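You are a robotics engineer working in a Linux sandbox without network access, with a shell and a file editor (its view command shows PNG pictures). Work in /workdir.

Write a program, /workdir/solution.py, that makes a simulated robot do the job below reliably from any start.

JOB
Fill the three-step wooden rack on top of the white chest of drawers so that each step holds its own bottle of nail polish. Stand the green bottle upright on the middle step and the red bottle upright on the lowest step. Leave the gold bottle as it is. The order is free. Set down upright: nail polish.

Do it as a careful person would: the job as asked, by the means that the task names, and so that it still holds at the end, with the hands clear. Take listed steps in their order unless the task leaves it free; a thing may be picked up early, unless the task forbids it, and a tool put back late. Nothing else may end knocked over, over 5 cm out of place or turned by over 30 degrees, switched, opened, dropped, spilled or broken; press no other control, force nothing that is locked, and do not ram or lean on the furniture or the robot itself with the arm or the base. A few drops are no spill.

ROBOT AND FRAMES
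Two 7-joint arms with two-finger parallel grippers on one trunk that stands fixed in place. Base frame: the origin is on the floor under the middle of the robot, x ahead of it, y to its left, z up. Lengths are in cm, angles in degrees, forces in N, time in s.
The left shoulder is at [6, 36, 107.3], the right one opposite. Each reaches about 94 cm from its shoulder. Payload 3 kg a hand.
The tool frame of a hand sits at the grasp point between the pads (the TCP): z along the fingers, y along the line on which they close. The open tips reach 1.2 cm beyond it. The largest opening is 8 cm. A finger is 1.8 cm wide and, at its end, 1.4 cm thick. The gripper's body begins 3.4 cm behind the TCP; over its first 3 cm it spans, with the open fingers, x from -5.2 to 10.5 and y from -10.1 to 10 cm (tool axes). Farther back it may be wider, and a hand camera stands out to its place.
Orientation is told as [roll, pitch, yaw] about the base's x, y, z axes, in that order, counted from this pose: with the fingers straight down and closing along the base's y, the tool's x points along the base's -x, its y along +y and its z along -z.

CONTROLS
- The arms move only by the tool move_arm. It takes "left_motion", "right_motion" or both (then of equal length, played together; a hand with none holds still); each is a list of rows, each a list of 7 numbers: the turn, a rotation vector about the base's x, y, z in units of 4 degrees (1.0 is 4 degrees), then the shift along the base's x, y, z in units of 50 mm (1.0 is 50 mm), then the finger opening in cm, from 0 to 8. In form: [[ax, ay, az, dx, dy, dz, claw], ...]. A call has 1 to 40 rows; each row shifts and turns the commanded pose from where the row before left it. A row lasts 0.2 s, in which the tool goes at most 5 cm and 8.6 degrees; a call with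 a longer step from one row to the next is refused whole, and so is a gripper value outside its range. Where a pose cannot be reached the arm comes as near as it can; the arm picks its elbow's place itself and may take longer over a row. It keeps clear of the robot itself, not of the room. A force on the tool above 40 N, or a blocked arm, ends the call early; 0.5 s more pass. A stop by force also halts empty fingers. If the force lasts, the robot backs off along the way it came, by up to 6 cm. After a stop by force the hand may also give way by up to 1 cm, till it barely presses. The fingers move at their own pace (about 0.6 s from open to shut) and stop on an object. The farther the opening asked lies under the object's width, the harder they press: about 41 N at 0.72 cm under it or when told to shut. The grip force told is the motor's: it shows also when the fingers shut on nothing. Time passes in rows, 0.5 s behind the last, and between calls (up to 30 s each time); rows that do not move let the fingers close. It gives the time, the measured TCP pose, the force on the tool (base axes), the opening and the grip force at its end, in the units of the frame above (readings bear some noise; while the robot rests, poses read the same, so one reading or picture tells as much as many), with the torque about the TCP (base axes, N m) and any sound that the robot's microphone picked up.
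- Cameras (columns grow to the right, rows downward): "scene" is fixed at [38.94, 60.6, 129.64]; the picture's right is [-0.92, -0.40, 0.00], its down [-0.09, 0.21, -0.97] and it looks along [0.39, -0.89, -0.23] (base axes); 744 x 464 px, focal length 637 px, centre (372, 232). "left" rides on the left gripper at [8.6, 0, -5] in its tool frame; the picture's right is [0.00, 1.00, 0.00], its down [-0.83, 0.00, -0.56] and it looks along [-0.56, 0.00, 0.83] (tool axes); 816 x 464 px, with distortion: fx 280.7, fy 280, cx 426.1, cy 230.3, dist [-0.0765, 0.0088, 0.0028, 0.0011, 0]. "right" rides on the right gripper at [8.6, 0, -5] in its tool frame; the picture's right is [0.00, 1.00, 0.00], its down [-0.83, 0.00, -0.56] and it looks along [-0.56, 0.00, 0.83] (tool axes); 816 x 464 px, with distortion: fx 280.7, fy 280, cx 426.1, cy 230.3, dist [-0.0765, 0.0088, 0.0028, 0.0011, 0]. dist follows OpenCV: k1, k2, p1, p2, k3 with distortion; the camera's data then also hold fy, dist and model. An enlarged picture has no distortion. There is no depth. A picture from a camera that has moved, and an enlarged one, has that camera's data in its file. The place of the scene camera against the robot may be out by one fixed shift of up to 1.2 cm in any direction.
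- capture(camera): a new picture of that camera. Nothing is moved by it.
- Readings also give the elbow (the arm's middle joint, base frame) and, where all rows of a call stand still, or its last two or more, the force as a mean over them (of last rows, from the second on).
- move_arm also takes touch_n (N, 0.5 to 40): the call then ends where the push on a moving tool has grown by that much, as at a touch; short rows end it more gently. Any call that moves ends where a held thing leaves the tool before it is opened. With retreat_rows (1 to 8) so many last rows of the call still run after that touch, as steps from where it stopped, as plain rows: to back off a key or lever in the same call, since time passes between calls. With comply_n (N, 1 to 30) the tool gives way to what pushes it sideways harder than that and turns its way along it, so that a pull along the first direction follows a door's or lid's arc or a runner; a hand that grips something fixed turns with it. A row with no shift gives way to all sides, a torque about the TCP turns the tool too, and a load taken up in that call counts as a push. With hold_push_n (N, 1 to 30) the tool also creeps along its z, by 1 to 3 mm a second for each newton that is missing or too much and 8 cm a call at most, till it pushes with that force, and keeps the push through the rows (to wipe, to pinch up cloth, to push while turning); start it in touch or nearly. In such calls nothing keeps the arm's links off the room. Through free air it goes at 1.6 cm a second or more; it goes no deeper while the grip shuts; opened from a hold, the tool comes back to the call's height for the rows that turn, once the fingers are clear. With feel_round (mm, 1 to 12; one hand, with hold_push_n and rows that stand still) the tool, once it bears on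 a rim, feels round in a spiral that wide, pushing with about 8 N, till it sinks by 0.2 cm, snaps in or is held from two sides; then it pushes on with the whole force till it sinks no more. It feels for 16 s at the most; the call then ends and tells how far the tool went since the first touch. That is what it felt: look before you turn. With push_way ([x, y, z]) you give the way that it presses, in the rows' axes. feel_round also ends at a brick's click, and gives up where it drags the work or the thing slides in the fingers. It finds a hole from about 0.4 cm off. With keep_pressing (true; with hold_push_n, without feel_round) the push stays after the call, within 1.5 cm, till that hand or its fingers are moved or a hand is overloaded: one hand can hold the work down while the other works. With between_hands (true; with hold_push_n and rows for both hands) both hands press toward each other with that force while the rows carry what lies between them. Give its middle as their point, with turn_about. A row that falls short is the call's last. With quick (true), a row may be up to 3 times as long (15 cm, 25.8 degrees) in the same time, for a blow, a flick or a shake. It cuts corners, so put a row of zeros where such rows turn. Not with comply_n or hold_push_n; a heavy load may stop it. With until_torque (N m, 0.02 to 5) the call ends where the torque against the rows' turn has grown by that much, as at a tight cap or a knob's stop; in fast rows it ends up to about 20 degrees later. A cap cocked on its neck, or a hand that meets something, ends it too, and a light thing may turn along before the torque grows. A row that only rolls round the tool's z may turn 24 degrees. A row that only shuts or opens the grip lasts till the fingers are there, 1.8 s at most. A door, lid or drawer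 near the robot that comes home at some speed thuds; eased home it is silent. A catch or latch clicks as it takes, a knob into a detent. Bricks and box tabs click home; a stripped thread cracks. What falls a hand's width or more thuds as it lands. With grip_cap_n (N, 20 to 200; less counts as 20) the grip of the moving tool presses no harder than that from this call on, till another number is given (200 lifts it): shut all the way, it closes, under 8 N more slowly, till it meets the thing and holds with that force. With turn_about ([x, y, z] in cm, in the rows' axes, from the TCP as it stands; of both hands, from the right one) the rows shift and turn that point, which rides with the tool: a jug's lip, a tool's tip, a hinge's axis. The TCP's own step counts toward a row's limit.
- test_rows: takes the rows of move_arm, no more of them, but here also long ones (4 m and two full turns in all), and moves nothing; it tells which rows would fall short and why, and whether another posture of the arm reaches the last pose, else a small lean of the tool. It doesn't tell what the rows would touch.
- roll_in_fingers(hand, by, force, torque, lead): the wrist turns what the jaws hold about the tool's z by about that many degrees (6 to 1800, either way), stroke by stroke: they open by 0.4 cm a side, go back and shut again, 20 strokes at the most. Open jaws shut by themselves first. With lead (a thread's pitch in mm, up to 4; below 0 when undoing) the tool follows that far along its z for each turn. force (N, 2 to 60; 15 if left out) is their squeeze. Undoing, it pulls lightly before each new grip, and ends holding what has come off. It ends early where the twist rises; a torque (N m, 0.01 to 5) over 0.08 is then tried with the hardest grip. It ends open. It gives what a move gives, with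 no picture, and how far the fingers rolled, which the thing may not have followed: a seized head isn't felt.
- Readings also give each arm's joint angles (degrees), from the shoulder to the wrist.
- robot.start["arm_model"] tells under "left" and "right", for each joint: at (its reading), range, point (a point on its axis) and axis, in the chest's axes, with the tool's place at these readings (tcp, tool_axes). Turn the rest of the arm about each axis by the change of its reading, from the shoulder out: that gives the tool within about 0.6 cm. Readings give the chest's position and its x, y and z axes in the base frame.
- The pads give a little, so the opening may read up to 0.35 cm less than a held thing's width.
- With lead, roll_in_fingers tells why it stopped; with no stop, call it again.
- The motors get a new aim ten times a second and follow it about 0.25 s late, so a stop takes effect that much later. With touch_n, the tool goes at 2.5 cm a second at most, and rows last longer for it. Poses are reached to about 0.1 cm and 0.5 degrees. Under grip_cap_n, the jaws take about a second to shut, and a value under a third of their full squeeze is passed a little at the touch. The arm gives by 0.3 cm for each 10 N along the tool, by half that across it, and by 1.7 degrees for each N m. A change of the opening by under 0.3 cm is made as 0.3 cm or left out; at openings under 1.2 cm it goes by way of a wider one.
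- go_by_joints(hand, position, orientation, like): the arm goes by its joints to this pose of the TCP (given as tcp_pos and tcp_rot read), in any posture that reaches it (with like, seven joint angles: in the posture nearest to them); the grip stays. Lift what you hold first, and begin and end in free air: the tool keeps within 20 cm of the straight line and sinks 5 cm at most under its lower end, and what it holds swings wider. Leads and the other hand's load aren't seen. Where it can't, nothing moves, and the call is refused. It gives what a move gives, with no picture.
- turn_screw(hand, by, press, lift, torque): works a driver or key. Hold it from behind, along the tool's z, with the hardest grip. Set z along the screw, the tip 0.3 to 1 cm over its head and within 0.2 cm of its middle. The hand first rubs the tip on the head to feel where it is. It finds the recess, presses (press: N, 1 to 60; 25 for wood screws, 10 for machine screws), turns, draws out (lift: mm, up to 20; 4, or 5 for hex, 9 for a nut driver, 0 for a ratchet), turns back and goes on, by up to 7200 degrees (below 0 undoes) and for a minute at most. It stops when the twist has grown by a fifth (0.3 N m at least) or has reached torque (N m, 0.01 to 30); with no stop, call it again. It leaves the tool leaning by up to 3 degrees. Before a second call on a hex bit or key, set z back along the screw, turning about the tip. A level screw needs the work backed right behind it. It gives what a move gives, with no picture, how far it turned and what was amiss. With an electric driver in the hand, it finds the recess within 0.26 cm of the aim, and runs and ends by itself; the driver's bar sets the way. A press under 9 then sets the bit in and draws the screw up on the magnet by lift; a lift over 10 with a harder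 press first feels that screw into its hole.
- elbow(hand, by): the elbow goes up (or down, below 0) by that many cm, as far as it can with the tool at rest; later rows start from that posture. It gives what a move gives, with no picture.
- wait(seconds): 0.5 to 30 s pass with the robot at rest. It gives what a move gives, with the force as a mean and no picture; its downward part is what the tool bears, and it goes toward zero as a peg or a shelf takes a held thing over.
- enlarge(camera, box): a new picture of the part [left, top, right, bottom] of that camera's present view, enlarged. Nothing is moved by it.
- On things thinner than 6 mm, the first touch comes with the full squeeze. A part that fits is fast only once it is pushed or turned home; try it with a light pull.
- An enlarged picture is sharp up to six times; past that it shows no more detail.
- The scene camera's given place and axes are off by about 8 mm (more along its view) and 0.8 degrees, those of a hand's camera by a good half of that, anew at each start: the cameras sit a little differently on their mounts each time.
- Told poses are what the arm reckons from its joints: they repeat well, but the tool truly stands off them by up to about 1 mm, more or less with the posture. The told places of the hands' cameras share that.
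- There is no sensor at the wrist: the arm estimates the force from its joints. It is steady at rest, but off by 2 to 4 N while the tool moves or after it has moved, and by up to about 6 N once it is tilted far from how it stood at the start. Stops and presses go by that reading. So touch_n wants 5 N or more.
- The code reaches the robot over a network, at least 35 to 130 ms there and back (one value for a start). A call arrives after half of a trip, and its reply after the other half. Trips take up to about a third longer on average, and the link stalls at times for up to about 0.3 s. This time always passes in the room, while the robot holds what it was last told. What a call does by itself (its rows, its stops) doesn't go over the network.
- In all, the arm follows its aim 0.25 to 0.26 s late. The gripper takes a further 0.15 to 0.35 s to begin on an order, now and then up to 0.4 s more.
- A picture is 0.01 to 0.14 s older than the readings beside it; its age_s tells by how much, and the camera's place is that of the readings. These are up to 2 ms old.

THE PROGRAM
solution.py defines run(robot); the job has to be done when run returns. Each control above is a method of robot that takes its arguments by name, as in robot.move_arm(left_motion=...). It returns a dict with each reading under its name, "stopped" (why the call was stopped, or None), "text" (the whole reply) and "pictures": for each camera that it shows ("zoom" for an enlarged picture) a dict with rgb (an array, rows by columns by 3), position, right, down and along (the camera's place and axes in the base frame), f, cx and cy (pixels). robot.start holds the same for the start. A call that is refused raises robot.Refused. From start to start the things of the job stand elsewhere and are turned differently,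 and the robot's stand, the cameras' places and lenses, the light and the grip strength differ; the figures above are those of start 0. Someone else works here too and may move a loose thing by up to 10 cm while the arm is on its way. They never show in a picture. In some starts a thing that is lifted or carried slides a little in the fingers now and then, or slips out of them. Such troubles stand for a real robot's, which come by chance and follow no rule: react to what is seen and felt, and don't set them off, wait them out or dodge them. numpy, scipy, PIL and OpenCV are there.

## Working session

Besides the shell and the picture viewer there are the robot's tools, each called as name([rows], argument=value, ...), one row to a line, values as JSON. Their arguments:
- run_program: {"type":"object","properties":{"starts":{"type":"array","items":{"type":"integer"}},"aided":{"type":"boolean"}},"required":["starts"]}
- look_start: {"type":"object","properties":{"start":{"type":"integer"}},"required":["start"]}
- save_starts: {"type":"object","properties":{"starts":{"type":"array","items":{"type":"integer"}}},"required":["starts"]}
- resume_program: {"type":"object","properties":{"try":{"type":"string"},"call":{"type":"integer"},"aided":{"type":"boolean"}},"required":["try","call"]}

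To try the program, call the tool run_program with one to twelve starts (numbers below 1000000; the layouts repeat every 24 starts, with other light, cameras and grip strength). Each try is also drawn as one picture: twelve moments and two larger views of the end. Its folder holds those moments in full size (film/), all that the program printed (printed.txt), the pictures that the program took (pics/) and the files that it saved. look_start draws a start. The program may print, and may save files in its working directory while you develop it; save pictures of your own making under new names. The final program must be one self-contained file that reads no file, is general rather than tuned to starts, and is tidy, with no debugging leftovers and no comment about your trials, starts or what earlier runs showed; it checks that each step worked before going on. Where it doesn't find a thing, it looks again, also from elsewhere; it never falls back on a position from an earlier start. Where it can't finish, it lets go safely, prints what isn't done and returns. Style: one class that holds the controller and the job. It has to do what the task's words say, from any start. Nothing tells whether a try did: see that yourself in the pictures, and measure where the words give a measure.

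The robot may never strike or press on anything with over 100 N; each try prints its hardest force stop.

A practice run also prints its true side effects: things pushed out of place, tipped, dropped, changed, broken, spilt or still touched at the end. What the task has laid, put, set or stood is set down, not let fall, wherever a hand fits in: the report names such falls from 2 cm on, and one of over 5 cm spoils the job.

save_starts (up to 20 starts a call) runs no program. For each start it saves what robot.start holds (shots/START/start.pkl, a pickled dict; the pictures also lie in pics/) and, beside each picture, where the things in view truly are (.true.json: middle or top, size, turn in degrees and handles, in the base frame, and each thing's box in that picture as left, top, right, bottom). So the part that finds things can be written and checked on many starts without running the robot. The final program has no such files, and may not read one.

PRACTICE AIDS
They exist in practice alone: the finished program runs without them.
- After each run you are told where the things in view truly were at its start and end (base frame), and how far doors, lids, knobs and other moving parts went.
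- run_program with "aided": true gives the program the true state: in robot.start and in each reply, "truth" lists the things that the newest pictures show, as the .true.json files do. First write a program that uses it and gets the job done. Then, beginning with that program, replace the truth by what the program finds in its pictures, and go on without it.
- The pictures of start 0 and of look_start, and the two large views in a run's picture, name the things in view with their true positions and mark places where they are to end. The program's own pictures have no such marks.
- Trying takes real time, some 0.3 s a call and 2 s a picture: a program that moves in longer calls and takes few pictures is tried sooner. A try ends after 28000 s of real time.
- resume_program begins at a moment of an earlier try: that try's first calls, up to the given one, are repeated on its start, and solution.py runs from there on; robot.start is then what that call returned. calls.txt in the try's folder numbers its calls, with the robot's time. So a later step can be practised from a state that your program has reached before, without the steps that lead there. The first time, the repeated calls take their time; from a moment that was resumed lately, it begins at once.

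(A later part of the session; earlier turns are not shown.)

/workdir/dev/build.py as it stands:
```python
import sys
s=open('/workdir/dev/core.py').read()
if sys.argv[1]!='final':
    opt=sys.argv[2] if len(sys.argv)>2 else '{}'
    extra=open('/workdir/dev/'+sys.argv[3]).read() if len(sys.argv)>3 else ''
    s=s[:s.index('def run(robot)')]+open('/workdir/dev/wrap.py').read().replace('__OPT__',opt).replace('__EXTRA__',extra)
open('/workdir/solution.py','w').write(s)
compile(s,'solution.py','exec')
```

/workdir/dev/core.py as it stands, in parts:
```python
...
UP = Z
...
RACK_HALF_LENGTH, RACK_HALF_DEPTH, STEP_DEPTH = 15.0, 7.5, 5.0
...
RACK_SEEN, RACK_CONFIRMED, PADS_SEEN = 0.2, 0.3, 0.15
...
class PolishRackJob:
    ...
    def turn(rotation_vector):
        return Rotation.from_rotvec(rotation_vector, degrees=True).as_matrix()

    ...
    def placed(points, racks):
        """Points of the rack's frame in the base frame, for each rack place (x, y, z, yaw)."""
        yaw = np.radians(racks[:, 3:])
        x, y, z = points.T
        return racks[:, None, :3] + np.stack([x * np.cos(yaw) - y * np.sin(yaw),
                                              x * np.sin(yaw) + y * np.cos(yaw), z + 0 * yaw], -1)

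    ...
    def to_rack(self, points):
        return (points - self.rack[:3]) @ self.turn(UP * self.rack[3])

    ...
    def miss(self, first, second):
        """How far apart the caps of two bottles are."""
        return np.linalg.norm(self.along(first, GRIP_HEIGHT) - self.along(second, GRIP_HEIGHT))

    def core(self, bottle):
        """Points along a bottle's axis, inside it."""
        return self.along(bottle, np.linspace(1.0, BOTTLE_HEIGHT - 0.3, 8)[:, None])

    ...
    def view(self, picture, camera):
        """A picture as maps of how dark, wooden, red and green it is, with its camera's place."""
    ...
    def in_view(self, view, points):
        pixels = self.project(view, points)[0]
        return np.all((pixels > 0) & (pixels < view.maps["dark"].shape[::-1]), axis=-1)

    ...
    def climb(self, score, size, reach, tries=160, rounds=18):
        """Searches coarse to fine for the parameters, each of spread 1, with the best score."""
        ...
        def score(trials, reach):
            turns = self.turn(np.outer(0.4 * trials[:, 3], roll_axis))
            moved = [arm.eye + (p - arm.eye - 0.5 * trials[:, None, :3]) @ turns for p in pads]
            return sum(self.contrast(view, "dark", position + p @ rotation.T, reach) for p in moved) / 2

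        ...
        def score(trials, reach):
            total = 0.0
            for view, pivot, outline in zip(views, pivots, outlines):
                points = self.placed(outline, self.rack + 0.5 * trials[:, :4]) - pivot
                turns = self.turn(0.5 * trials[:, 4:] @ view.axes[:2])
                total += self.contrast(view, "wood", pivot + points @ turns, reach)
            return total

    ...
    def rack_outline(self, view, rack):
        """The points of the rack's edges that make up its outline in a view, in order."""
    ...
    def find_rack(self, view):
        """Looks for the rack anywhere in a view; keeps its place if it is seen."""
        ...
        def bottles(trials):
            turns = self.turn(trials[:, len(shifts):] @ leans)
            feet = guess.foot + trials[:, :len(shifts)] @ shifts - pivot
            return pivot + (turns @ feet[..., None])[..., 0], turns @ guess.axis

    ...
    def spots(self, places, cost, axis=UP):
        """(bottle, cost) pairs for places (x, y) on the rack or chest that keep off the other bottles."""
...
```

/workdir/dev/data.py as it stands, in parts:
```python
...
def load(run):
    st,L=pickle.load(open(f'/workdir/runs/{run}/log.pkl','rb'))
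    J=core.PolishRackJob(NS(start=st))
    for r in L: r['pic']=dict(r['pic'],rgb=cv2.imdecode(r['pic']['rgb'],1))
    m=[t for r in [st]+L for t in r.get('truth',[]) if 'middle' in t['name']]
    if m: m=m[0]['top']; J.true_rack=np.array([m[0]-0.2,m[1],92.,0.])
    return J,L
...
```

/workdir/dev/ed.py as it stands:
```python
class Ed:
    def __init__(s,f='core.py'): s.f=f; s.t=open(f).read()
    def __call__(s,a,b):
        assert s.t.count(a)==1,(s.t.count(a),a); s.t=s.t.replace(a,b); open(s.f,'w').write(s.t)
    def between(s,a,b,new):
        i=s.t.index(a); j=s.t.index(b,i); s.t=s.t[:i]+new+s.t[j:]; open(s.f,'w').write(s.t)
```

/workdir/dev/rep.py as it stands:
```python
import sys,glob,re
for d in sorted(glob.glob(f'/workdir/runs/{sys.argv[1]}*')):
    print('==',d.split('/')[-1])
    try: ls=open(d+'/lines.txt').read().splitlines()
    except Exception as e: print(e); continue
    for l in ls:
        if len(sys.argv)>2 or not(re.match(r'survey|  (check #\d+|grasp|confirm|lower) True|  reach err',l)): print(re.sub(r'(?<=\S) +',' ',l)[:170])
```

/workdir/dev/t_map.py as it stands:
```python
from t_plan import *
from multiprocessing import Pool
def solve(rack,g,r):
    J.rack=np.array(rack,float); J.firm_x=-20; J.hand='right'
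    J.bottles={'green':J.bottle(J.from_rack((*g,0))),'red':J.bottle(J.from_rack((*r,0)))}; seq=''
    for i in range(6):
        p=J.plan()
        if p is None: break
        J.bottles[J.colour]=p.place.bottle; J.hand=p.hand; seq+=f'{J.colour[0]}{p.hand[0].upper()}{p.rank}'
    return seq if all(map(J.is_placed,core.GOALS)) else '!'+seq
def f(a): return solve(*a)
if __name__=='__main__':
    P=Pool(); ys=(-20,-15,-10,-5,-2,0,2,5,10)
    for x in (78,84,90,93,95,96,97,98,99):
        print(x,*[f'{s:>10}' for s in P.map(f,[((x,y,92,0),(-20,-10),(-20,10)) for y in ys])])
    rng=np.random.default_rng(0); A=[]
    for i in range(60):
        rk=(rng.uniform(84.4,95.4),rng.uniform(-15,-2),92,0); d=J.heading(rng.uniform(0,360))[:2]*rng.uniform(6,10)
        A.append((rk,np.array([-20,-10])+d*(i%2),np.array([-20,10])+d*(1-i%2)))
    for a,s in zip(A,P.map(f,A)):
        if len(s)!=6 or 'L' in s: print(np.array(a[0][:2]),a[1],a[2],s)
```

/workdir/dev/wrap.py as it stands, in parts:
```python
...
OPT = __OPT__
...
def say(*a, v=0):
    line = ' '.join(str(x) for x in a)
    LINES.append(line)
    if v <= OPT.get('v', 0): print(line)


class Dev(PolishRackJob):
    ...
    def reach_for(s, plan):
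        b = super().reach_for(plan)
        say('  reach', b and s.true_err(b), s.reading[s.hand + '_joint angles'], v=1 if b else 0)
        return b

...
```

```bash
cd /workdir/dev; python3 - <<'E'
from ed import Ed
e=Ed()
e("abs(y) > RACK_HALF_LENGTH - 3\n","abs(y) > RACK_HALF_LENGTH - 2\n")
e('''np.arange(-11, 12, 1.0))
            return list(self.spots(places, lambda _, goal_y: 0.025 * goal_y ** 2 + 0.15 * abs(goal_y - y)))''',
'''range(-13, 14))
            return list(self.spots(places, lambda _, b: 0.025 * b ** 2 + 0.15 * abs(b - y) + 2 * max(abs(b) - 11, 0)))''')
e('''PURPOSES = ((True, "goal"), (False, "stand"), (False, "lay"), (True, "stand"))
MOST_ATTEMPTS, MOST_DETOURS = 24, 4
''','''
# What a transfer may be for, best first: whether the bottle has to stand for it, and how often it is tried.
PURPOSES = {"place": (True, 16), "stand up": (False, 8), "lay": (False, 4), "shift": (True, 2)}
MOST_ROUNDS, MOST_DETOURS = 30, 4
''')
e('''if purpose == "goal":''','''if purpose == "place":''')
e('''        axes = [UP] if purpose == "stand" else self.turn(np.outer(range(-120, 121, 40), UP)) @ homeward''',
  '''        axes = self.turn(np.outer(range(-120, 121, 40), UP)) @ homeward if purpose == "lay" else [UP]''')
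e('''        """The easiest transfer of the bottle in hand that serves a purpose, if there is one."""''','''        """The easiest transfer of the present bottle that serves a purpose, if there is one."""''')
e('''SimpleNamespace(hand=hand, rank=rank, grip=grip, pick=pick, place=place,
                                          cost=cost + pick.cost + place.cost)''','''SimpleNamespace(purpose=purpose, hand=hand, rank=rank, grip=grip, pick=pick,
                                          place=place, cost=cost + pick.cost + place.cost)''')
e('''        for (upright, purpose), colour in product(PURPOSES, waiting):
            self.colour = colour
            plan = self.plan_for(purpose) if self.bottles[colour].upright == upright else None
            if plan:
                return plan
''','''        for (purpose, (upright, most)), colour in product(PURPOSES.items(), waiting):
            if self.bottles[colour].upright == upright and self.tries[colour, purpose] < most:
                self.colour = colour
                plan = self.plan_for(purpose)
                if plan:
                    return plan
''')
e("        self.setbacks = Counter()\n","        self.tries = Counter()\n        self.setbacks = Counter()\n")
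e('''        bottle, set_down = self.reach_for(plan), False
''','''        self.tries[self.colour, plan.purpose] += 1
        bottle, set_down = self.reach_for(plan), False
''')
e("range(MOST_ATTEMPTS)","range(MOST_ROUNDS)")
w=Ed('wrap.py')
w("MOST_ATTEMPTS = OPT.get('most', MOST_ATTEMPTS)","MOST_ROUNDS = OPT.get('most', MOST_ROUNDS)")
E
cat > x_left.py <<'E'
    def plan_for(s, purpose):
        for r in range(30): s.setbacks['right', r] = 20 if s.colour == OPT.get('left', 'green') else 0
        for r in range(30): s.setbacks['left', r] = 0 if s.colour == OPT.get('left', 'green') else 20
        return super().plan_for(purpose)
E
OMP_NUM_THREADS=1 python3 - <<'E'
from t_map import *
for x in (96,97): print(x,[solve((x,y,92,0),(-20,-10),(-20,10)) for y in (-2,0,2,5)])
E
python3 build.py dev "{'v':-1,'most':10}" x_left.py
```

```text
96 ['gR4rR3', 'gR6rR4', 'gR6rR4', 'rL1gL6']
97 ['gR6rR4', '!rL3gL0gL0gL0gL0gL0', 'rL3gL6', '!rL1gL0gL0gL0gL0gL0']
```

run_program(starts=[27,33,34], aided=true)

```text
start 27: the program ran to its end; ended at 121 s after 89 calls; force stops 0; side effects: none; picture: runs/012_start27/film.png
truly, at the start (base frame, cm): nail polish bottle middle [70.0, -11.9, 94.3], turned -90.0 degrees; polish rack middle step top [90.2, -1.9, 96.7], turned -90.0 degrees; nail polish bottle middle [70.0, 8.1, 94.3], turned -90.0 degrees; polish rack front step top [85.2, -1.9, 93.2], turned -90.0 degrees; polish brush cap middle [70.0, 8.1, 95.8], turned -90.0 degrees; polish brush cap middle [70.0, -11.9, 95.8], turned -90.0 degrees; remover bottle cap middle [75.0, 34.0, 88.8], turned -102.0 degrees; polish brush cap middle [95.2, 8.1, 104.0], turned -90.0 degrees
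truly, at the end (base frame, cm): nail polish bottle middle [90.3, 3.1, 99.0], turned -75.0 degrees; polish rack middle step top [90.2, -1.9, 96.7], turned -90.0 degrees; nail polish bottle middle [85.4, -3.5, 95.5], turned -110.0 degrees; polish rack front step top [85.2, -1.9, 93.2], turned -90.0 degrees; polish brush cap middle [85.4, -3.5, 97.0], turned -110.0 degrees; polish brush cap middle [90.3, 3.1, 100.5], turned -75.0 degrees; polish brush cap middle [95.2, 8.1, 104.0], turned -90.0 degrees; polish rack middle [90.0, -1.9, 96.4], turned -90.0 degrees; nail polish bottle middle [95.2, 8.1, 102.5], turned -90.0 degrees; top craft chest drawer middle [74.1, -5.0, 79.7], slid to 0.0 (shut 0.0, open 34.3)
truly, parts that move: top craft chest drawer slides from 0 (shut) to 343 (open) mm: 0 at the start, 0 to 0 on the way, 0 at the end; second craft chest drawer slides from 0 (shut) to 343 (open) mm: 0 at the start, 0 to 0 on the way, 0 at the end; mixer cup slides from 0 (shut) to 3 (open) mm: -0 at the start, -0 to -0 on the way, -0 at the end
The green bottle stands on the middle step.
The red bottle stands on the lowest step.

start 33: the program ran to its end; ended at 121 s after 89 calls; force stops 0; side effects: none; picture: runs/012_start33/film.png
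truly, at the start (base frame, cm): nail polish bottle middle [66.2, -15.0, 94.3], turned -90.0 degrees; polish rack middle step top [86.4, -5.0, 96.7], turned -90.0 degrees; nail polish bottle middle [66.2, 5.0, 94.3], turned -90.0 degrees; polish rack front step top [81.4, -5.0, 93.2], turned -90.0 degrees; polish brush cap middle [66.2, 5.0, 95.8], turned -90.0 degrees; polish brush cap middle [66.2, -15.0, 95.8], turned -90.0 degrees; polish brush cap middle [91.4, 5.0, 104.0], turned -90.0 degrees; nail polish bottle middle [91.4, 5.0, 102.5], turned -90.0 degrees; remover bottle cap middle [75.0, 34.0, 88.8], turned -102.0 degrees; polish rack middle [86.2, -5.0, 96.4], turned -90.0 degrees
truly, at the end (base frame, cm): nail polish bottle middle [86.6, -0.9, 99.0], turned -70.0 degrees; polish rack middle step top [86.4, -5.0, 96.7], turned -90.0 degrees; nail polish bottle middle [81.5, -7.6, 95.5], turned -111.0 degrees; polish rack front step top [81.4, -5.0, 93.2], turned -90.0 degrees; polish brush cap middle [81.5, -7.6, 97.0], turned -111.0 degrees; polish brush cap middle [86.6, -0.9, 100.5], turned -70.0 degrees; polish brush cap middle [91.4, 5.0, 104.0], turned -90.0 degrees; polish rack middle [86.2, -5.0, 96.4], turned -90.0 degrees; nail polish bottle middle [91.4, 5.0, 102.5], turned -90.0 degrees; top craft chest drawer middle [74.1, -5.0, 79.7], slid to 0.0 (shut 0.0, open 34.3)
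truly, parts that move: top craft chest drawer slides from 0 (shut) to 343 (open) mm: 0 at the start, 0 to 0 on the way, 0 at the end; second craft chest drawer slides from 0 (shut) to 343 (open) mm: 0 at the start, 0 to 0 on the way, 0 at the end; mixer cup slides from 0 (shut) to 3 (open) mm: -0 at the start, -0 to -0 on the way, -0 at the end
The green bottle stands on the middle step.
The red bottle stands on the lowest step.

start 34: the program ran to its end; ended at 82 s after 70 calls; force stops 0; side effects: none; picture: runs/012_start34/film.png
truly, at the start (base frame, cm): nail polish bottle middle [72.7, -25.0, 94.3], turned -90.0 degrees; polish rack middle step top [92.9, -15.0, 96.7], turned -90.0 degrees; nail polish bottle middle [72.7, -5.0, 94.3], turned -90.0 degrees; polish rack front step top [87.9, -15.0, 93.2], turned -90.0 degrees; polish brush cap middle [72.7, -25.0, 95.8], turned -90.0 degrees; polish brush cap middle [72.7, -5.0, 95.8], turned -90.0 degrees; remover bottle cap middle [75.0, 24.0, 88.8], turned -102.0 degrees
truly, at the end (base frame, cm): nail polish bottle middle [92.9, -18.9, 99.0], turned -85.0 degrees; polish rack middle step top [92.9, -15.0, 96.7], turned -90.0 degrees; nail polish bottle middle [88.1, -11.0, 95.5], turned -100.0 degrees; polish rack front step top [87.9, -15.0, 93.2], turned -90.0 degrees; polish brush cap middle [88.1, -11.0, 97.0], turned -100.0 degrees; polish brush cap middle [92.9, -18.9, 100.5], turned -85.0 degrees; polish brush cap middle [97.9, -5.0, 104.0], turned -90.0 degrees; polish rack middle [92.7, -15.0, 96.4], turned -90.0 degrees; nail polish bottle middle [97.9, -5.0, 102.5], turned -90.0 degrees; top craft chest drawer middle [74.1, -15.0, 79.7], slid to 0.0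 (shut 0.0, open 34.3)
truly, parts that move: top craft chest drawer slides from 0 (shut) to 343 (open) mm: 0 at the start, 0 to 0 on the way, 0 at the end; second craft chest drawer slides from 0 (shut) to 343 (open) mm: 0 at the start, 0 to 0 on the way, 0 at the end; mixer cup slides from 0 (shut) to 3 (open) mm: -0 at the start, -0 to -0 on the way, -0 at the end
The green bottle stands on the middle step.
The red bottle stands on the lowest step.
```

```bash
cd /workdir/dev; python3 rep.py 012
```

```text
== 012_start27
cal right True [ 0.1 0.04 -0.04 -0.28]
plan green left rank 3 from [-20.1 -10.1 0. ] to [0.2 5. 4.7] cost 12.7
cal left True [ 0.01 0.03 -0.15 0.08]
plan green left rank 3 from [-20.1 -10. 0.1] to [0.2 5. 4.7] cost 6.4
plan red right rank 0 from [-20.2 10. 0. ] to [-4.8 -2. 1.2] cost 9.4
plan red right rank 0 from [-20.2 10.1 0. ] to [-4.8 -2. 1.2] cost 3.4
calls 89 time 118 cpu 34 elbow 36
== 012_start33
cal right True [ 0.05 -0.03 -0.04 0.04]
plan green left rank 1 from [-20.1 -10. 0. ] to [0.2 4. 4.7] cost 10.9
cal left True [-0.02 0.04 -0.13 -0.29]
plan green left rank 1 from [-20. -10.1 0.1] to [0.2 4. 4.7] cost 4.9
plan red right rank 0 from [-20.2 9.9 0. ] to [-4.8 -3. 1.2] cost 9.6
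plan red right rank 0 from [-20.2 10. 0. ] to [-4.8 -3. 1.2] cost 3.6
calls 89 time 118 cpu 34 elbow 36
== 012_start34
cal right True [0.11 0.11 0.14 0.06]
plan green right rank 1 from [-20.1 -10.1 0. ] to [ 0.2 -4. 4.7] cost 103.2
plan red right rank 0 from [-20.2 9.9 0. ] to [-4.8 4. 1.2] cost 2.5
calls 70 time 80 cpu 19 elbow 37
```

save_starts(starts=[48,49,50,51,52,53,54,55,56,57,58,59,72,73,74,75,76,77,78,79])

```text
shots/48: start.pkl, pics/000_scene.true.json, pics/000_right.true.json, pics/000_left.true.json
shots/49: start.pkl, pics/000_scene.true.json, pics/000_right.true.json, pics/000_left.true.json
shots/50: start.pkl, pics/000_scene.true.json, pics/000_right.true.json, pics/000_left.true.json
shots/51: start.pkl, pics/000_scene.true.json, pics/000_right.true.json, pics/000_left.true.json
shots/52: start.pkl, pics/000_scene.true.json, pics/000_right.true.json, pics/000_left.true.json
shots/53: start.pkl, pics/000_scene.true.json, pics/000_right.true.json, pics/000_left.true.json
shots/54: start.pkl, pics/000_scene.true.json, pics/000_right.true.json, pics/000_left.true.json
shots/55: start.pkl, pics/000_scene.true.json, pics/000_right.true.json, pics/000_left.true.json
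shots/56: start.pkl, pics/000_scene.true.json, pics/000_right.true.json, pics/000_left.true.json
shots/57: start.pkl, pics/000_scene.true.json, pics/000_right.true.json, pics/000_left.true.json
shots/58: start.pkl, pics/000_scene.true.json, pics/000_right.true.json, pics/000_left.true.json
shots/59: start.pkl, pics/000_scene.true.json, pics/000_right.true.json, pics/000_left.true.json
shots/72: start.pkl, pics/000_scene.true.json, pics/000_right.true.json, pics/000_left.true.json
shots/73: start.pkl, pics/000_scene.true.json, pics/000_right.true.json, pics/000_left.true.json
shots/74: start.pkl, pics/000_scene.true.json, pics/000_right.true.json, pics/000_left.true.json
shots/75: start.pkl, pics/000_scene.true.json, pics/000_right.true.json, pics/000_left.true.json
shots/76: start.pkl, pics/000_scene.true.json, pics/000_right.true.json, pics/000_left.true.json
shots/77: start.pkl, pics/000_scene.true.json, pics/000_right.true.json, pics/000_left.true.json
shots/78: start.pkl, pics/000_scene.true.json, pics/000_right.true.json, pics/000_left.true.json
shots/79: start.pkl, pics/000_scene.true.json, pics/000_right.true.json, pics/000_left.true.json
```

save_starts(starts=[80,81,82,83,96,97,98,99,100,101,102,103,104,105,106,107,120,121,122,123])

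```text
shots/80: start.pkl, pics/000_scene.true.json, pics/000_right.true.json, pics/000_left.true.json
shots/81: start.pkl, pics/000_scene.true.json, pics/000_right.true.json, pics/000_left.true.json
shots/82: start.pkl, pics/000_scene.true.json, pics/000_right.true.json, pics/000_left.true.json
shots/83: start.pkl, pics/000_scene.true.json, pics/000_right.true.json, pics/000_left.true.json
shots/96: start.pkl, pics/000_scene.true.json, pics/000_right.true.json, pics/000_left.true.json
shots/97: start.pkl, pics/000_scene.true.json, pics/000_right.true.json, pics/000_left.true.json
shots/98: start.pkl, pics/000_scene.true.json, pics/000_right.true.json, pics/000_left.true.json
shots/99: start.pkl, pics/000_scene.true.json, pics/000_right.true.json, pics/000_left.true.json
shots/100: start.pkl, pics/000_scene.true.json, pics/000_right.true.json, pics/000_left.true.json
shots/101: start.pkl, pics/000_scene.true.json, pics/000_right.true.json, pics/000_left.true.json
shots/102: start.pkl, pics/000_scene.true.json, pics/000_right.true.json, pics/000_left.true.json
shots/103: start.pkl, pics/000_scene.true.json, pics/000_right.true.json, pics/000_left.true.json
shots/104: start.pkl, pics/000_scene.true.json, pics/000_right.true.json, pics/000_left.true.json
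shots/105: start.pkl, pics/000_scene.true.json, pics/000_right.true.json, pics/000_left.true.json
shots/106: start.pkl, pics/000_scene.true.json, pics/000_right.true.json, pics/000_left.true.json
shots/107: start.pkl, pics/000_scene.true.json, pics/000_right.true.json, pics/000_left.true.json
shots/120: start.pkl, pics/000_scene.true.json, pics/000_right.true.json, pics/000_left.true.json
shots/121: start.pkl, pics/000_scene.true.json, pics/000_right.true.json, pics/000_left.true.json
shots/122: start.pkl, pics/000_scene.true.json, pics/000_right.true.json, pics/000_left.true.json
shots/123: start.pkl, pics/000_scene.true.json, pics/000_right.true.json, pics/000_left.true.json
```

```bash
cd /workdir/dev; cat > t_scene.py <<'E'
import pickle,glob,json,numpy as np,core,os
from types import SimpleNamespace as NS
np.set_printoptions(precision=1,suppress=True,linewidth=200)
class T(core.PolishRackJob):
    def fit_rack(s,*a):
        r=super().fit_rack(*a); s.ms.append(r); return r
rows=[]
for n in sorted(int(os.path.basename(d)) for d in glob.glob('../shots/*')):
    st=pickle.load(open(f'../shots/{n}/start.pkl','rb')); J=T(NS(start=st)); J.ms=[]
    tr=json.load(open(f'../shots/{n}/pics/000_scene.true.json')); tr=tr if isinstance(tr,list) else [v for v in tr.values() if isinstance(v,list)][0]
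    m=[t for t in tr if 'middle step' in t['name']]
    ok=J.find_rack(J.view(st['pictures']['scene'],'scene'))
    true=np.array([m[0]['top'][0]-.2,m[0]['top'][1],92,0]) if m else np.zeros(4)
    false=max([x[1] for x in J.ms if np.linalg.norm(x[0][:3]-true[:3])>6],default=0)
    rows.append((n,ok,J.ms[-1][1],false,J.rack-true if ok else None,{c:v*100 for c,v in J.casts.items()},[int(p['rgb'].mean()) for p in st['pictures'].values()]))
rows.sort(key=lambda r:r[2])
for r in rows[:10]: print(r[0],r[1],f'{r[2]:.2f} {r[3]:.2f}',*r[4:])
print('max err',np.abs([r[4] for r in rows if r[1]]).max(0),'max false',max(r[3] for r in rows),len(rows))
for c in ('right','left'):
    C=np.array([r[5][c] for r in rows]); print(c,C.min(0),C.max(0),[rows[i][0] for i in (*C.argmin(0),*C.argmax(0))])
B=np.array([r[6] for r in rows]); print(list(st['pictures']),B.min(0),B.max(0),[rows[i][0] for i in (*B.argmin(0),*B.argmax(0))])
E
python3 t_scene.py
```

```text
9 True 0.41 0.08 [ 0.5 -1.  -2.6  0.8] {'scene': array([ 2.2, -0.1], dtype=float32), 'right': array([0.7, 0.7], dtype=float32), 'left': array([1. , 1.2], dtype=float32)} [111, 110, 113]
55 True 0.44 0.10 [-0.4 -1.8 -2.2  0.3] {'scene': array([ 5.3, -0. ], dtype=float32), 'right': array([-0.6, -3.6], dtype=float32), 'left': array([ 1.6, -0.1], dtype=float32)} [127, 136, 141]
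3 True 0.46 0.07 [ 0.8 -2.1 -1.3 -1.7] {'scene': array([4.1, 0.8], dtype=float32), 'right': array([ 4.8, -1. ], dtype=float32), 'left': array([ 1.3, -1.8], dtype=float32)} [131, 128, 122]
56 True 0.46 0.00 [ 0.3 -1.4 -1.1  0.3] {'scene': array([-2.1, -6.5], dtype=float32), 'right': array([-1.9, -4. ], dtype=float32), 'left': array([-1.4, -4.8], dtype=float32)} [134, 127, 135]
8 True 0.46 0.06 [0.7 0.5 0.6 0.1] {'scene': array([0. , 0.5], dtype=float32), 'right': array([-1.4,  0.1], dtype=float32), 'left': array([3.1, 1.6], dtype=float32)} [114, 112, 111]
104 True 0.47 0.00 [ 1.   0.6  0.5 -0.2] {'scene': array([5.3, 0.9], dtype=float32), 'right': array([ 1.6, -1.3], dtype=float32), 'left': array([ 0.5, -0.2], dtype=float32)} [134, 142, 125]
6 True 0.48 0.00 [ 0.8  0.8 -1.5  0.4] {'scene': array([ 1.3, -0.9], dtype=float32), 'right': array([ 0.7, -1.6], dtype=float32), 'left': array([ 2.3, -0.1], dtype=float32)} [144, 109, 93]
102 True 0.48 0.20 [ 1.8 -3.1 -0.5 -0.6] {'scene': array([-4.9, -7. ], dtype=float32), 'right': array([ 2.3, -3. ], dtype=float32), 'left': array([ 1.8, -2.6], dtype=float32)} [115, 122, 117]
2 True 0.50 0.15 [ 2.1  0.2 -0.4 -0.4] {'scene': array([-0.9, -2.8], dtype=float32), 'right': array([-1.5, -5. ], dtype=float32), 'left': array([-4.5, -4.8], dtype=float32)} [119, 100, 118]
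80 True 0.50 0.08 [ 0.8 -1.5 -1.2 -0.5] {'scene': array([-10. , -10.2], dtype=float32), 'right': array([-5.4, -7.5], dtype=float32), 'left': array([-5.5, -6.3], dtype=float32)} [128, 136, 126]
max err [3.6 4.7 2.8 1.7] max false 0.1969464846760518 52
right [-5.4 -7.5] [10.4  7. ] [80, 80, 100, 100]
left [-5.5 -6.4] [10.2  5. ] [80, 98, 105, 105]
['scene', 'right', 'left'] [96 93 93] [145 142 150] [120, 59, 6, 82, 104, 54]
```

```bash
cd /workdir/dev; python3 - <<'E'
from ed import Ed
e=Ed()
e("RACK_SEEN, RACK_CONFIRMED, PADS_SEEN = 0.2, 0.3, 0.15","RACK_SEEN, PADS_SEEN = 0.27, 0.15")
e("match > RACK_CONFIRMED * share","match > RACK_SEEN * share")
w=Ed('wrap.py')
w("    def plan(s):",'''    def climb(s, score, *a, **k):
        import sys
        best = super().climb(score, *a, **k); f = sys._getframe(1); tag = f.f_code.co_name
        if tag in ('fit_pads', 'fit_camera_aim'): say('  m', tag, f"{score(best[None], 0.04 if tag == 'fit_pads' else 0.2)[0]:.2f}", v=3)
        return best

    def fit_rack(s, view, rack, spread):
        r = super().fit_rack(view, rack, spread)
        if spread[0] < 0.5: say('  m', 'confirm' if spread[3] == 0.5 else 'rack', f"{r[1] / (s.in_view(view, s.placed(s.rack_outline(view, r[0]), r[0][None])[0]).mean() if spread[3] == 0.5 else 1):.2f}", v=3)
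        return r

    def see_slip(s, before):
        f = super().see_slip(before); say('  m', 'slip', f'{f.match:.2f}', v=3); return f

    def see_between_fingers(s, guess):
        f = super().see_between_fingers(guess); say('  m', 'between', f'{f.match:.2f}', v=3); say('  m', 'betweenmiss', f'{-s.miss(f.bottle, guess):.2f}', v=3); return f

    def refit_resting(s, views, colour, guess):
        import sys
        f = super().refit_resting(views, colour, guess)
        if sys._getframe(1).f_code.co_name == 'reach_for': say('  m', 'reach', f'{f.match:.2f}', v=3)
        return f

    def plain_bottle(s, candidates):
        b = super().plain_bottle(candidates)
        if b: say('  m', 'plain', f'{max(f.match for f in candidates):.2f}', v=3)
        else: say('  unplain', [(s.to_rack(f.bottle.foot).round(1), round(f.match, 2)) for f in candidates][:4])
        return b

    def plan(s):''')
r=Ed('rep.py')
r("r'survey|  (check","r'  m |survey|  (check")
open('rep.py','a').write('''
M={}
for d in sorted(glob.glob(f'/workdir/runs/{sys.argv[1]}*')):
    for l in open(d+'/lines.txt'):
        if l.startswith('  m '): _,k,v=l.split(); M.setdefault(k,[]).append((float(v),d.split('start')[-1]))
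for k,v in M.items(): print(k,'median',sorted(v)[len(v)//2][0],'least',sorted(v)[:4])
''')
r("if len(sys.argv)>2 or not","if len(sys.argv)>2 and not l.startswith('  m ') or not")
E
python3 build.py dev "{'v':-1,'most':14}"
```

```text
(no output)
```

run_program(starts=[80,100,105,59,98,102,120,82,104,54], aided=true)

```text
start 80: the program ran to its end; ended at 90 s after 72 calls; force stops 0; side effects: none; picture: runs/015_start80/film.png
truly, at the start (base frame, cm): nail polish bottle middle [75.2, -15.0, 94.3], turned -90.0 degrees; polish rack middle step top [95.4, -5.0, 96.7], turned -90.0 degrees; nail polish bottle middle [75.2, 5.0, 94.3], turned -90.0 degrees; polish rack front step top [90.4, -5.0, 93.2], turned -90.0 degrees; polish brush cap middle [75.2, -15.0, 95.8], turned -90.0 degrees; polish brush cap middle [75.2, 5.0, 95.8], turned -90.0 degrees
truly, at the end (base frame, cm): nail polish bottle middle [95.5, -14.9, 99.0], turned -89.0 degrees; polish rack middle step top [95.4, -5.0, 96.7], turned -90.0 degrees; nail polish bottle middle [90.4, -5.1, 95.5], turned -100.0 degrees; polish rack front step top [90.4, -5.0, 93.2], turned -90.0 degrees; polish brush cap middle [90.4, -5.1, 97.0], turned -100.0 degrees; polish brush cap middle [95.5, -14.9, 100.5], turned -89.0 degrees; polish brush cap middle [100.4, 5.0, 104.0], turned -90.0 degrees; polish rack middle [95.2, -5.0, 96.4], turned -90.0 degrees; nail polish bottle middle [100.4, 5.0, 102.5], turned -90.0 degrees; top craft chest drawer middle [74.1, -5.0, 79.7], slid to 0.0 (shut 0.0, open 34.3)
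truly, parts that move: top craft chest drawer slides from 0 (shut) to 343 (open) mm: 0 at the start, 0 to 0 on the way, 0 at the end; second craft chest drawer slides from 0 (shut) to 343 (open) mm: 0 at the start, 0 to 0 on the way, 0 at the end; mixer cup slides from 0 (shut) to 3 (open) mm: -0 at the start, -0 to -0 on the way, -0 at the end
The green bottle stands on the middle step.
The red bottle stands on the lowest step.

start 100: the program ran to its end; ended at 145 s after 116 calls; force stops 0; side effects: none; picture: runs/015_start100/film.png
truly, at the start (base frame, cm): nail polish bottle middle [64.4, -20.0, 94.3], turned -90.0 degrees; polish rack middle step top [84.6, -10.0, 96.7], turned -90.0 degrees; nail polish bottle middle [64.4, 0.0, 94.3], turned -90.0 degrees; polish rack front step top [79.6, -10.0, 93.2], turned -90.0 degrees; polish brush cap middle [64.4, -20.0, 95.8], turned -90.0 degrees; polish brush cap middle [64.4, 0.0, 95.8], turned -90.0 degrees; remover bottle cap middle [75.0, 29.0, 88.8], turned -102.0 degrees; polish brush cap middle [89.6, 0.0, 104.0], turned -90.0 degrees
truly, at the end (base frame, cm): nail polish bottle middle [84.8, -13.0, 99.0], turned -95.0 degrees; polish rack middle step top [84.6, -10.0, 96.7], turned -90.0 degrees; nail polish bottle middle [79.7, -5.9, 95.5], turned -111.0 degrees; polish rack front step top [79.6, -10.0, 93.2], turned -90.0 degrees; polish brush cap middle [79.7, -5.9, 97.0], turned -111.0 degrees; polish brush cap middle [84.8, -13.0, 100.5], turned -95.0 degrees; polish brush cap middle [89.6, 0.0, 104.0], turned -90.0 degrees; polish rack middle [84.4, -10.0, 96.4], turned -90.0 degrees; nail polish bottle middle [89.6, 0.0, 102.5], turned -90.0 degrees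; top craft chest drawer middle [74.1, -10.0, 79.7], slid to 0.0 (shut 0.0, open 34.3)
truly, parts that move: top craft chest drawer slides from 0 (shut) to 343 (open) mm: 0 at the start, 0 to 0 on the way, 0 at the end; second craft chest drawer slides from 0 (shut) to 343 (open) mm: 0 at the start, 0 to 0 on the way, 0 at the end
The green bottle stands on the middle step.
The red bottle stands on the lowest step.

start 105: the program ran to its end; ended at 115 s after 93 calls; force stops 0; side effects: none; picture: runs/015_start105/film.png
truly, at the start (base frame, cm): nail polish bottle middle [66.2, -15.0, 94.3], turned -90.0 degrees; polish rack middle step top [86.4, -5.0, 96.7], turned -90.0 degrees; nail polish bottle middle [66.2, 5.0, 94.3], turned -90.0 degrees; polish rack front step top [81.4, -5.0, 93.2], turned -90.0 degrees; polish brush cap middle [66.2, 5.0, 95.8], turned -90.0 degrees; polish brush cap middle [91.4, 5.0, 104.0], turned -90.0 degrees; polish brush cap middle [66.2, -15.0, 95.8], turned -90.0 degrees; nail polish bottle middle [91.4, 5.0, 102.5], turned -90.0 degrees; remover bottle cap middle [75.0, 34.0, 88.8], turned -102.0 degrees; polish rack middle [86.2, -5.0, 96.4], turned -90.0 degrees
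truly, at the end (base frame, cm): nail polish bottle middle [86.5, -8.0, 99.0], turned -91.0 degrees; polish rack middle step top [86.4, -5.0, 96.7], turned -90.0 degrees; nail polish bottle middle [81.5, 0.0, 95.5], turned -110.0 degrees; polish rack front step top [81.4, -5.0, 93.2], turned -90.0 degrees; polish brush cap middle [81.5, 0.0, 97.0], turned -110.0 degrees; polish brush cap middle [86.5, -8.0, 100.5], turned -91.0 degrees; polish brush cap middle [91.4, 5.0, 104.0], turned -90.0 degrees; polish rack middle [86.2, -5.0, 96.4], turned -90.0 degrees; nail polish bottle middle [91.4, 5.0, 102.5], turned -90.0 degrees; top craft chest drawer middle [74.1, -5.0, 79.7], slid to 0.0 (shut 0.0, open 34.3)
truly, parts that move: top craft chest drawer slides from 0 (shut) to 343 (open) mm: 0 at the start, 0 to 0 on the way, 0 at the end; second craft chest drawer slides from 0 (shut) to 343 (open) mm: 0 at the start, 0 to 0 on the way, 0 at the end; mixer cup slides from 0 (shut) to 3 (open) mm: -0 at the start, -0 to -0 on the way, -0 at the end
The green bottle stands on the middle step.
The red bottle stands on the lowest step.

start 59: the program ran to its end; ended at 88 s after 72 calls; force stops 0; side effects: none; picture: runs/015_start59/film.png
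truly, at the start (base frame, cm): nail polish bottle middle [72.0, -20.0, 94.3], turned -90.0 degrees; polish rack middle step top [92.2, -10.0, 96.7], turned -90.0 degrees; nail polish bottle middle [72.0, 0.0, 94.3], turned -90.0 degrees; polish rack front step top [87.2, -10.0, 93.2], turned -90.0 degrees; polish brush cap middle [72.0, -20.0, 95.8], turned -90.0 degrees; polish brush cap middle [72.0, 0.0, 95.8], turned -90.0 degrees
truly, at the end (base frame, cm): nail polish bottle middle [92.3, -15.9, 99.0], turned -90.0 degrees; polish rack middle step top [92.2, -10.0, 96.7], turned -90.0 degrees; nail polish bottle middle [87.3, -7.0, 95.5], turned -106.0 degrees; polish rack front step top [87.2, -10.0, 93.2], turned -90.0 degrees; polish brush cap middle [87.3, -7.0, 97.0], turned -106.0 degrees; polish brush cap middle [92.3, -15.9, 100.5], turned -90.0 degrees; polish brush cap middle [97.2, 0.0, 104.0], turned -90.0 degrees; polish rack middle [92.0, -10.0, 96.4], turned -90.0 degrees; nail polish bottle middle [97.2, 0.0, 102.5], turned -90.0 degrees; top craft chest drawer middle [79.1, -10.0, 79.7], slid to 0.0 (shut 0.0, open 34.3)
truly, parts that move: top craft chest drawer slides from 0 (shut) to 343 (open) mm: 0 at the start, 0 to 0 on the way, 0 at the end; second craft chest drawer slides from 0 (shut) to 343 (open) mm: 0 at the start, 0 to 0 on the way, 0 at the end; mixer cup slides from 0 (shut) to 3 (open) mm: -0 at the start, -0 to -0 on the way, -0 at the end
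The green bottle stands on the middle step.
The red bottle stands on the lowest step.

start 98: the program ran to its end; ended at 139 s after 114 calls; force stops 0; side effects: none; picture: runs/015_start98/film.png
truly, at the start (base frame, cm): nail polish bottle middle [65.4, -20.0, 94.3], turned -90.0 degrees; polish rack middle step top [85.6, -10.0, 96.7], turned -90.0 degrees; nail polish bottle middle [65.4, 0.0, 94.3], turned -90.0 degrees; polish rack front step top [80.6, -10.0, 93.2], turned -90.0 degrees; polish brush cap middle [65.4, 0.0, 95.8], turned -90.0 degrees; polish brush cap middle [65.4, -20.0, 95.8], turned -90.0 degrees; polish brush cap middle [90.6, 0.0, 104.0], turned -90.0 degrees; nail polish bottle middle [90.6, 0.0, 102.5], turned -90.0 degrees; remover bottle cap middle [75.0, 29.0, 88.8], turned -102.0 degrees
truly, at the end (base frame, cm): nail polish bottle middle [85.7, -12.7, 99.0], turned -94.0 degrees; polish rack middle step top [85.6, -10.0, 96.7], turned -90.0 degrees; nail polish bottle middle [80.8, -5.0, 95.5], turned -105.0 degrees; polish rack front step top [80.6, -10.0, 93.2], turned -90.0 degrees; polish brush cap middle [80.8, -5.0, 97.0], turned -105.0 degrees; polish brush cap middle [85.7, -12.7, 100.5], turned -94.0 degrees; polish brush cap middle [90.6, 0.0, 104.0], turned -90.0 degrees; polish rack middle [85.4, -10.0, 96.4], turned -90.0 degrees; nail polish bottle middle [90.6, 0.0, 102.5], turned -90.0 degrees; top craft chest drawer middle [74.1, -10.0, 79.7], slid to 0.0 (shut 0.0, open 34.3)
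truly, parts that move: top craft chest drawer slides from 0 (shut) to 343 (open) mm: 0 at the start, 0 to 0 on the way, 0 at the end; second craft chest drawer slides from 0 (shut) to 343 (open) mm: 0 at the start, 0 to 0 on the way, 0 at the end
The green bottle stands on the middle step.
The red bottle stands on the lowest step.

start 102: the program ran to its end; ended at 89 s after 72 calls; force stops 0; side effects: none; picture: runs/015_start102/film.png
truly, at the start (base frame, cm): nail polish bottle middle [64.6, -25.0, 94.3], turned -90.0 degrees; polish rack middle step top [84.8, -15.0, 96.7], turned -90.0 degrees; nail polish bottle middle [64.6, -5.0, 94.3], turned -90.0 degrees; polish rack front step top [79.8, -15.0, 93.2], turned -90.0 degrees; polish brush cap middle [64.6, -5.0, 95.8], turned -90.0 degrees; polish brush cap middle [64.6, -25.0, 95.8], turned -90.0 degrees; polish brush cap middle [89.8, -5.0, 104.0], turned -90.0 degrees; nail polish bottle middle [89.8, -5.0, 102.5], turned -90.0 degrees; remover bottle cap middle [75.0, 24.0, 88.8], turned -102.0 degrees
truly, at the end (base frame, cm): nail polish bottle middle [84.9, -16.6, 99.0], turned -85.0 degrees; polish rack middle step top [84.8, -15.0, 96.7], turned -90.0 degrees; nail polish bottle middle [80.0, -8.9, 95.5], turned -105.0 degrees; polish rack front step top [79.8, -15.0, 93.2], turned -90.0 degrees; polish brush cap middle [80.0, -8.9, 97.0], turned -105.0 degrees; polish brush cap middle [84.9, -16.6, 100.5], turned -85.0 degrees; polish brush cap middle [89.8, -5.0, 104.0], turned -90.0 degrees; polish rack middle [84.6, -15.0, 96.4], turned -90.0 degrees; nail polish bottle middle [89.8, -5.0, 102.5], turned -90.0 degrees; top craft chest drawer middle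 [74.1, -15.0, 79.7], slid to 0.0 (shut 0.0, open 34.3)
truly, parts that move: top craft chest drawer slides from 0 (shut) to 343 (open) mm: 0 at the start, 0 to 0 on the way, 0 at the end; second craft chest drawer slides from 0 (shut) to 343 (open) mm: 0 at the start, 0 to 0 on the way, 0 at the end
The green bottle stands on the middle step.
The red bottle stands on the lowest step.

start 120: the program ran to its end; ended at 84 s after 72 calls; force stops 0; side effects: none; picture: runs/015_start120/film.png
truly, at the start (base frame, cm): nail polish bottle middle [72.5, -20.0, 94.3], turned -90.0 degrees; polish rack middle step top [92.7, -10.0, 96.7], turned -90.0 degrees; nail polish bottle middle [72.5, 0.0, 94.3], turned -90.0 degrees; polish rack front step top [87.7, -10.0, 93.2], turned -90.0 degrees; polish brush cap middle [72.5, -20.0, 95.8], turned -90.0 degrees; polish brush cap middle [72.5, 0.0, 95.8], turned -90.0 degrees
truly, at the end (base frame, cm): nail polish bottle middle [92.7, -17.8, 99.0], turned -89.0 degrees; polish rack middle step top [92.7, -10.0, 96.7], turned -90.0 degrees; nail polish bottle middle [87.8, -8.0, 95.5], turned -105.0 degrees; polish rack front step top [87.7, -10.0, 93.2], turned -90.0 degrees; polish brush cap middle [87.8, -8.0, 97.0], turned -105.0 degrees; polish brush cap middle [92.7, -17.8, 100.5], turned -89.0 degrees; polish brush cap middle [97.7, 0.0, 104.0], turned -90.0 degrees; polish rack middle [92.5, -10.0, 96.4], turned -90.0 degrees; nail polish bottle middle [97.7, 0.0, 102.5], turned -90.0 degrees; top craft chest drawer middle [74.1, -10.0, 79.7], slid to 0.0 (shut 0.0, open 34.3)
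truly, parts that move: top craft chest drawer slides from 0 (shut) to 343 (open) mm: 0 at the start, 0 to 0 on the way, 0 at the end; second craft chest drawer slides from 0 (shut) to 343 (open) mm: 0 at the start, 0 to 0 on the way, 0 at the end; mixer cup slides from 0 (shut) to 3 (open) mm: -0 at the start, -0 to -0 on the way, -0 at the end
The green bottle stands on the middle step.
The red bottle stands on the lowest step.

start 82: the program ran to its end; ended at 107 s after 93 calls; force stops 0; side effects: none; picture: runs/015_start82/film.png
truly, at the start (base frame, cm): nail polish bottle middle [72.7, -25.0, 94.3], turned -90.0 degrees; polish rack middle step top [92.9, -15.0, 96.7], turned -90.0 degrees; nail polish bottle middle [72.7, -5.0, 94.3], turned -90.0 degrees; polish rack front step top [87.9, -15.0, 93.2], turned -90.0 degrees; polish brush cap middle [72.7, -25.0, 95.8], turned -90.0 degrees; polish brush cap middle [72.7, -5.0, 95.8], turned -90.0 degrees; remover bottle cap middle [75.0, 24.0, 88.8], turned -102.0 degrees
truly, at the end (base frame, cm): nail polish bottle middle [93.0, -20.0, 99.0], turned -90.0 degrees; polish rack middle step top [92.9, -15.0, 96.7], turned -90.0 degrees; nail polish bottle middle [88.0, -12.0, 95.5], turned -99.0 degrees; polish rack front step top [87.9, -15.0, 93.2], turned -90.0 degrees; polish brush cap middle [88.0, -12.0, 97.0], turned -99.0 degrees; polish brush cap middle [93.0, -20.0, 100.5], turned -90.0 degrees; polish brush cap middle [97.9, -5.0, 104.0], turned -90.0 degrees; polish rack middle [92.7, -15.0, 96.4], turned -90.0 degrees; nail polish bottle middle [97.9, -5.0, 102.5], turned -90.0 degrees; top craft chest drawer middle [74.1, -15.0, 79.7], slid to 0.0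 (shut 0.0, open 34.3)
truly, parts that move: top craft chest drawer slides from 0 (shut) to 343 (open) mm: 0 at the start, 0 to 0 on the way, 0 at the end; second craft chest drawer slides from 0 (shut) to 343 (open) mm: 0 at the start, 0 to 0 on the way, 0 at the end; mixer cup slides from 0 (shut) to 3 (open) mm: -0 at the start, -0 to -0 on the way, -0 at the end
The green bottle stands on the middle step.
The red bottle stands on the lowest step.

start 104: the program ran to its end; ended at 116 s after 96 calls; force stops 0; side effects: none; picture: runs/015_start104/film.png
truly, at the start (base frame, cm): nail polish bottle middle [75.2, -15.0, 94.3], turned -90.0 degrees; polish rack middle step top [95.4, -5.0, 96.7], turned -90.0 degrees; nail polish bottle middle [75.2, 5.0, 94.3], turned -90.0 degrees; polish rack front step top [90.4, -5.0, 93.2], turned -90.0 degrees; polish brush cap middle [75.2, 5.0, 95.8], turned -90.0 degrees; polish brush cap middle [75.2, -15.0, 95.8], turned -90.0 degrees; remover bottle cap middle [75.0, 34.0, 88.8], turned -102.0 degrees; polish brush cap middle [100.4, 5.0, 104.0], turned -90.0 degrees
truly, at the end (base frame, cm): nail polish bottle middle [95.5, -15.0, 99.0], turned -84.0 degrees; polish rack middle step top [95.4, -5.0, 96.7], turned -90.0 degrees; nail polish bottle middle [90.4, -5.0, 95.5], turned -105.0 degrees; polish rack front step top [90.4, -5.0, 93.2], turned -90.0 degrees; polish brush cap middle [90.4, -5.0, 97.0], turned -105.0 degrees; polish brush cap middle [95.5, -15.0, 100.5], turned -84.0 degrees; polish brush cap middle [100.4, 5.0, 104.0], turned -90.0 degrees; polish rack middle [95.2, -5.0, 96.4], turned -90.0 degrees; nail polish bottle middle [100.4, 5.0, 102.5],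 turned -90.0 degrees; top craft chest drawer middle [74.1, -5.0, 79.7], slid to 0.0 (shut 0.0, open 34.3)
truly, parts that move: top craft chest drawer slides from 0 (shut) to 343 (open) mm: 0 at the start, 0 to 0 on the way, 0 at the end; second craft chest drawer slides from 0 (shut) to 343 (open) mm: 0 at the start, 0 to 0 on the way, 0 at the end; mixer cup slides from 0 (shut) to 3 (open) mm: -0 at the start, -0 to -0 on the way, -0 at the end
The green bottle stands on the middle step.
The red bottle stands on the lowest step.

start 54: the program ran to its end; ended at 170 s after 135 calls; force stops 0; side effects: none; picture: runs/015_start54/film.png
truly, at the start (base frame, cm): nail polish bottle middle [64.6, -25.0, 94.3], turned -90.0 degrees; polish rack middle step top [84.8, -15.0, 96.7], turned -90.0 degrees; nail polish bottle middle [64.6, -5.0, 94.3], turned -90.0 degrees; polish rack front step top [79.8, -15.0, 93.2], turned -90.0 degrees; polish brush cap middle [64.6, -25.0, 95.8], turned -90.0 degrees; polish brush cap middle [64.6, -5.0, 95.8], turned -90.0 degrees
truly, at the end (base frame, cm): nail polish bottle middle [85.0, -16.8, 99.0], turned -92.0 degrees; polish rack middle step top [84.8, -15.0, 96.7], turned -90.0 degrees; nail polish bottle middle [80.0, -8.9, 95.5], turned -90.0 degrees; polish rack front step top [79.8, -15.0, 93.2], turned -90.0 degrees; polish brush cap middle [80.0, -8.9, 97.0], turned -90.0 degrees; polish brush cap middle [85.0, -16.8, 100.5], turned -92.0 degrees; polish brush cap middle [89.8, -5.0, 104.0], turned -90.0 degrees; polish rack middle [84.6, -15.0, 96.4], turned -90.0 degrees; nail polish bottle middle [89.8, -5.0, 102.5], turned -90.0 degrees; top craft chest drawer middle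 [74.1, -15.0, 79.7], slid to 0.0 (shut 0.0, open 34.3)
truly, parts that move: top craft chest drawer slides from 0 (shut) to 343 (open) mm: 0 at the start, 0 to 0 on the way, 0 at the end; second craft chest drawer slides from 0 (shut) to 343 (open) mm: 0 at the start, 0 to 0 on the way, 0 at the end
The green bottle stands on the middle step.
The red bottle stands on the lowest step.
```

```bash
cd /workdir/dev; python3 rep.py 013
```

```text
(no output)
```

```bash
cd /workdir/dev; python3 rep.py 015 | grep -v '^plan'
```

```text
== 015_start100
cal right True [ 0.06 0.09 0.05 -0.37]
  check #20 False w 1.56 [-20.6 -10.2 0.3] d [-0.57 0.02 -0.99] err [-0.21 -0.01 0.24] tilt 0/5
  nearest [-20.6 -10.2 0. ]
  check #45 False w 1.56 [-14.6 -5.4 -0.3] d [-1.04 -0.01 -1.6 ] err [-0.59 0.05 -0.35] tilt 0/2
  nearest [-14.6 -5.4 0. ]
  check #47 False w 1.44 [-14.4 -5.4 -0.2] d [ 0.21 0.01 -1.6 ] err [-0.43 -0.12 -0.25] tilt 1/2
  nearest [-14.4 -5.4 0. ]
calls 116 time 142 cpu 42 elbow 36
== 015_start102
cal right True [ 0. 0.15 -0.12 -0.33]
calls 72 time 86 cpu 28 elbow 37
== 015_start104
cal right True [0.11 0.1 0.03 0.09]
  check #22 False w 1.5 [-16.2 -10. 0.6] d [-0.99 -0.07 -0.66] err [-0.01 0.04 0.6 ] tilt 0/1
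  nearest [-16.2 -10. 0. ]
calls 96 time 114 cpu 27 elbow 36
== 015_start105
cal right True [0.12 0.09 0.02 0.07]
  check #20 False w 1.5 [-20.5 -10. -0.1] d [-0.32 0.03 -1.43] err [-0.26 0.13 -0.17] tilt 0/2
  nearest [-20.5 -10. 0. ]
calls 93 time 112 cpu 31 elbow 36
== 015_start120
cal right True [ 0.07 0.06 -0.02 0.01]
calls 72 time 82 cpu 23 elbow 36
== 015_start54
cal right True [ 0.08 0.06 -0.07 0.02]
  check #22 False w 1.54 [-17.5 -7.4 0.1] d [-0.57 0.08 -1.16] err [-0.25 0.06 0.01] tilt 0/3
  nearest [-17.5 -7.4 0. ]
  check #75 False w 1.54 [-20.6 9.8 -0.1] d [-0.26 -0.05 -1.39] err [-0.31 -0.01 -0.22] tilt 1/1
  nearest [-20.6 9.8 0. ]
  check #96 False w 1.61 [-20.8 9.7 0.1] d [-0.46 -0.18 -1.23] err [-0.31 -0.05 -0.06] tilt 0/3
  nearest [-20.8 9.7 0. ]
calls 135 time 167 cpu 49 elbow 38
== 015_start59
cal right True [ 0.05 -0.02 -0.04 0.11]
calls 72 time 85 cpu 25 elbow 36
== 015_start80
cal right True [0.14 0.07 0. 0.35]
calls 72 time 88 cpu 24 elbow 36
== 015_start82
cal right True [0.1 0.09 0.01 0.2 ]
  check #20 False w 1.62 [-20.2 -10. -0. ] d [-0.17 0.08 -1.35] err [-0.11 0.06 -0.09] tilt 0/0
  nearest [-20.2 -10. 0. ]
calls 93 time 105 cpu 27 elbow 36
== 015_start98
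cal right True [0.03 0.2 0.02 0.19]
  check #20 False w 1.6 [-20.6 -10. -0.1] d [-0.45 0.03 -1.37] err [-0.34 0.15 -0.13] tilt 1/3
  nearest [-20.6 -10. 0. ]
  check #45 False w 1.55 [-14.4 -5.4 -0.3] d [-0.94 -0.03 -1.58] err [-0.51 0.09 -0.33] tilt 0/2
  nearest [-14.4 -5.4 0. ]
calls 114 time 136 cpu 41 elbow 36
```

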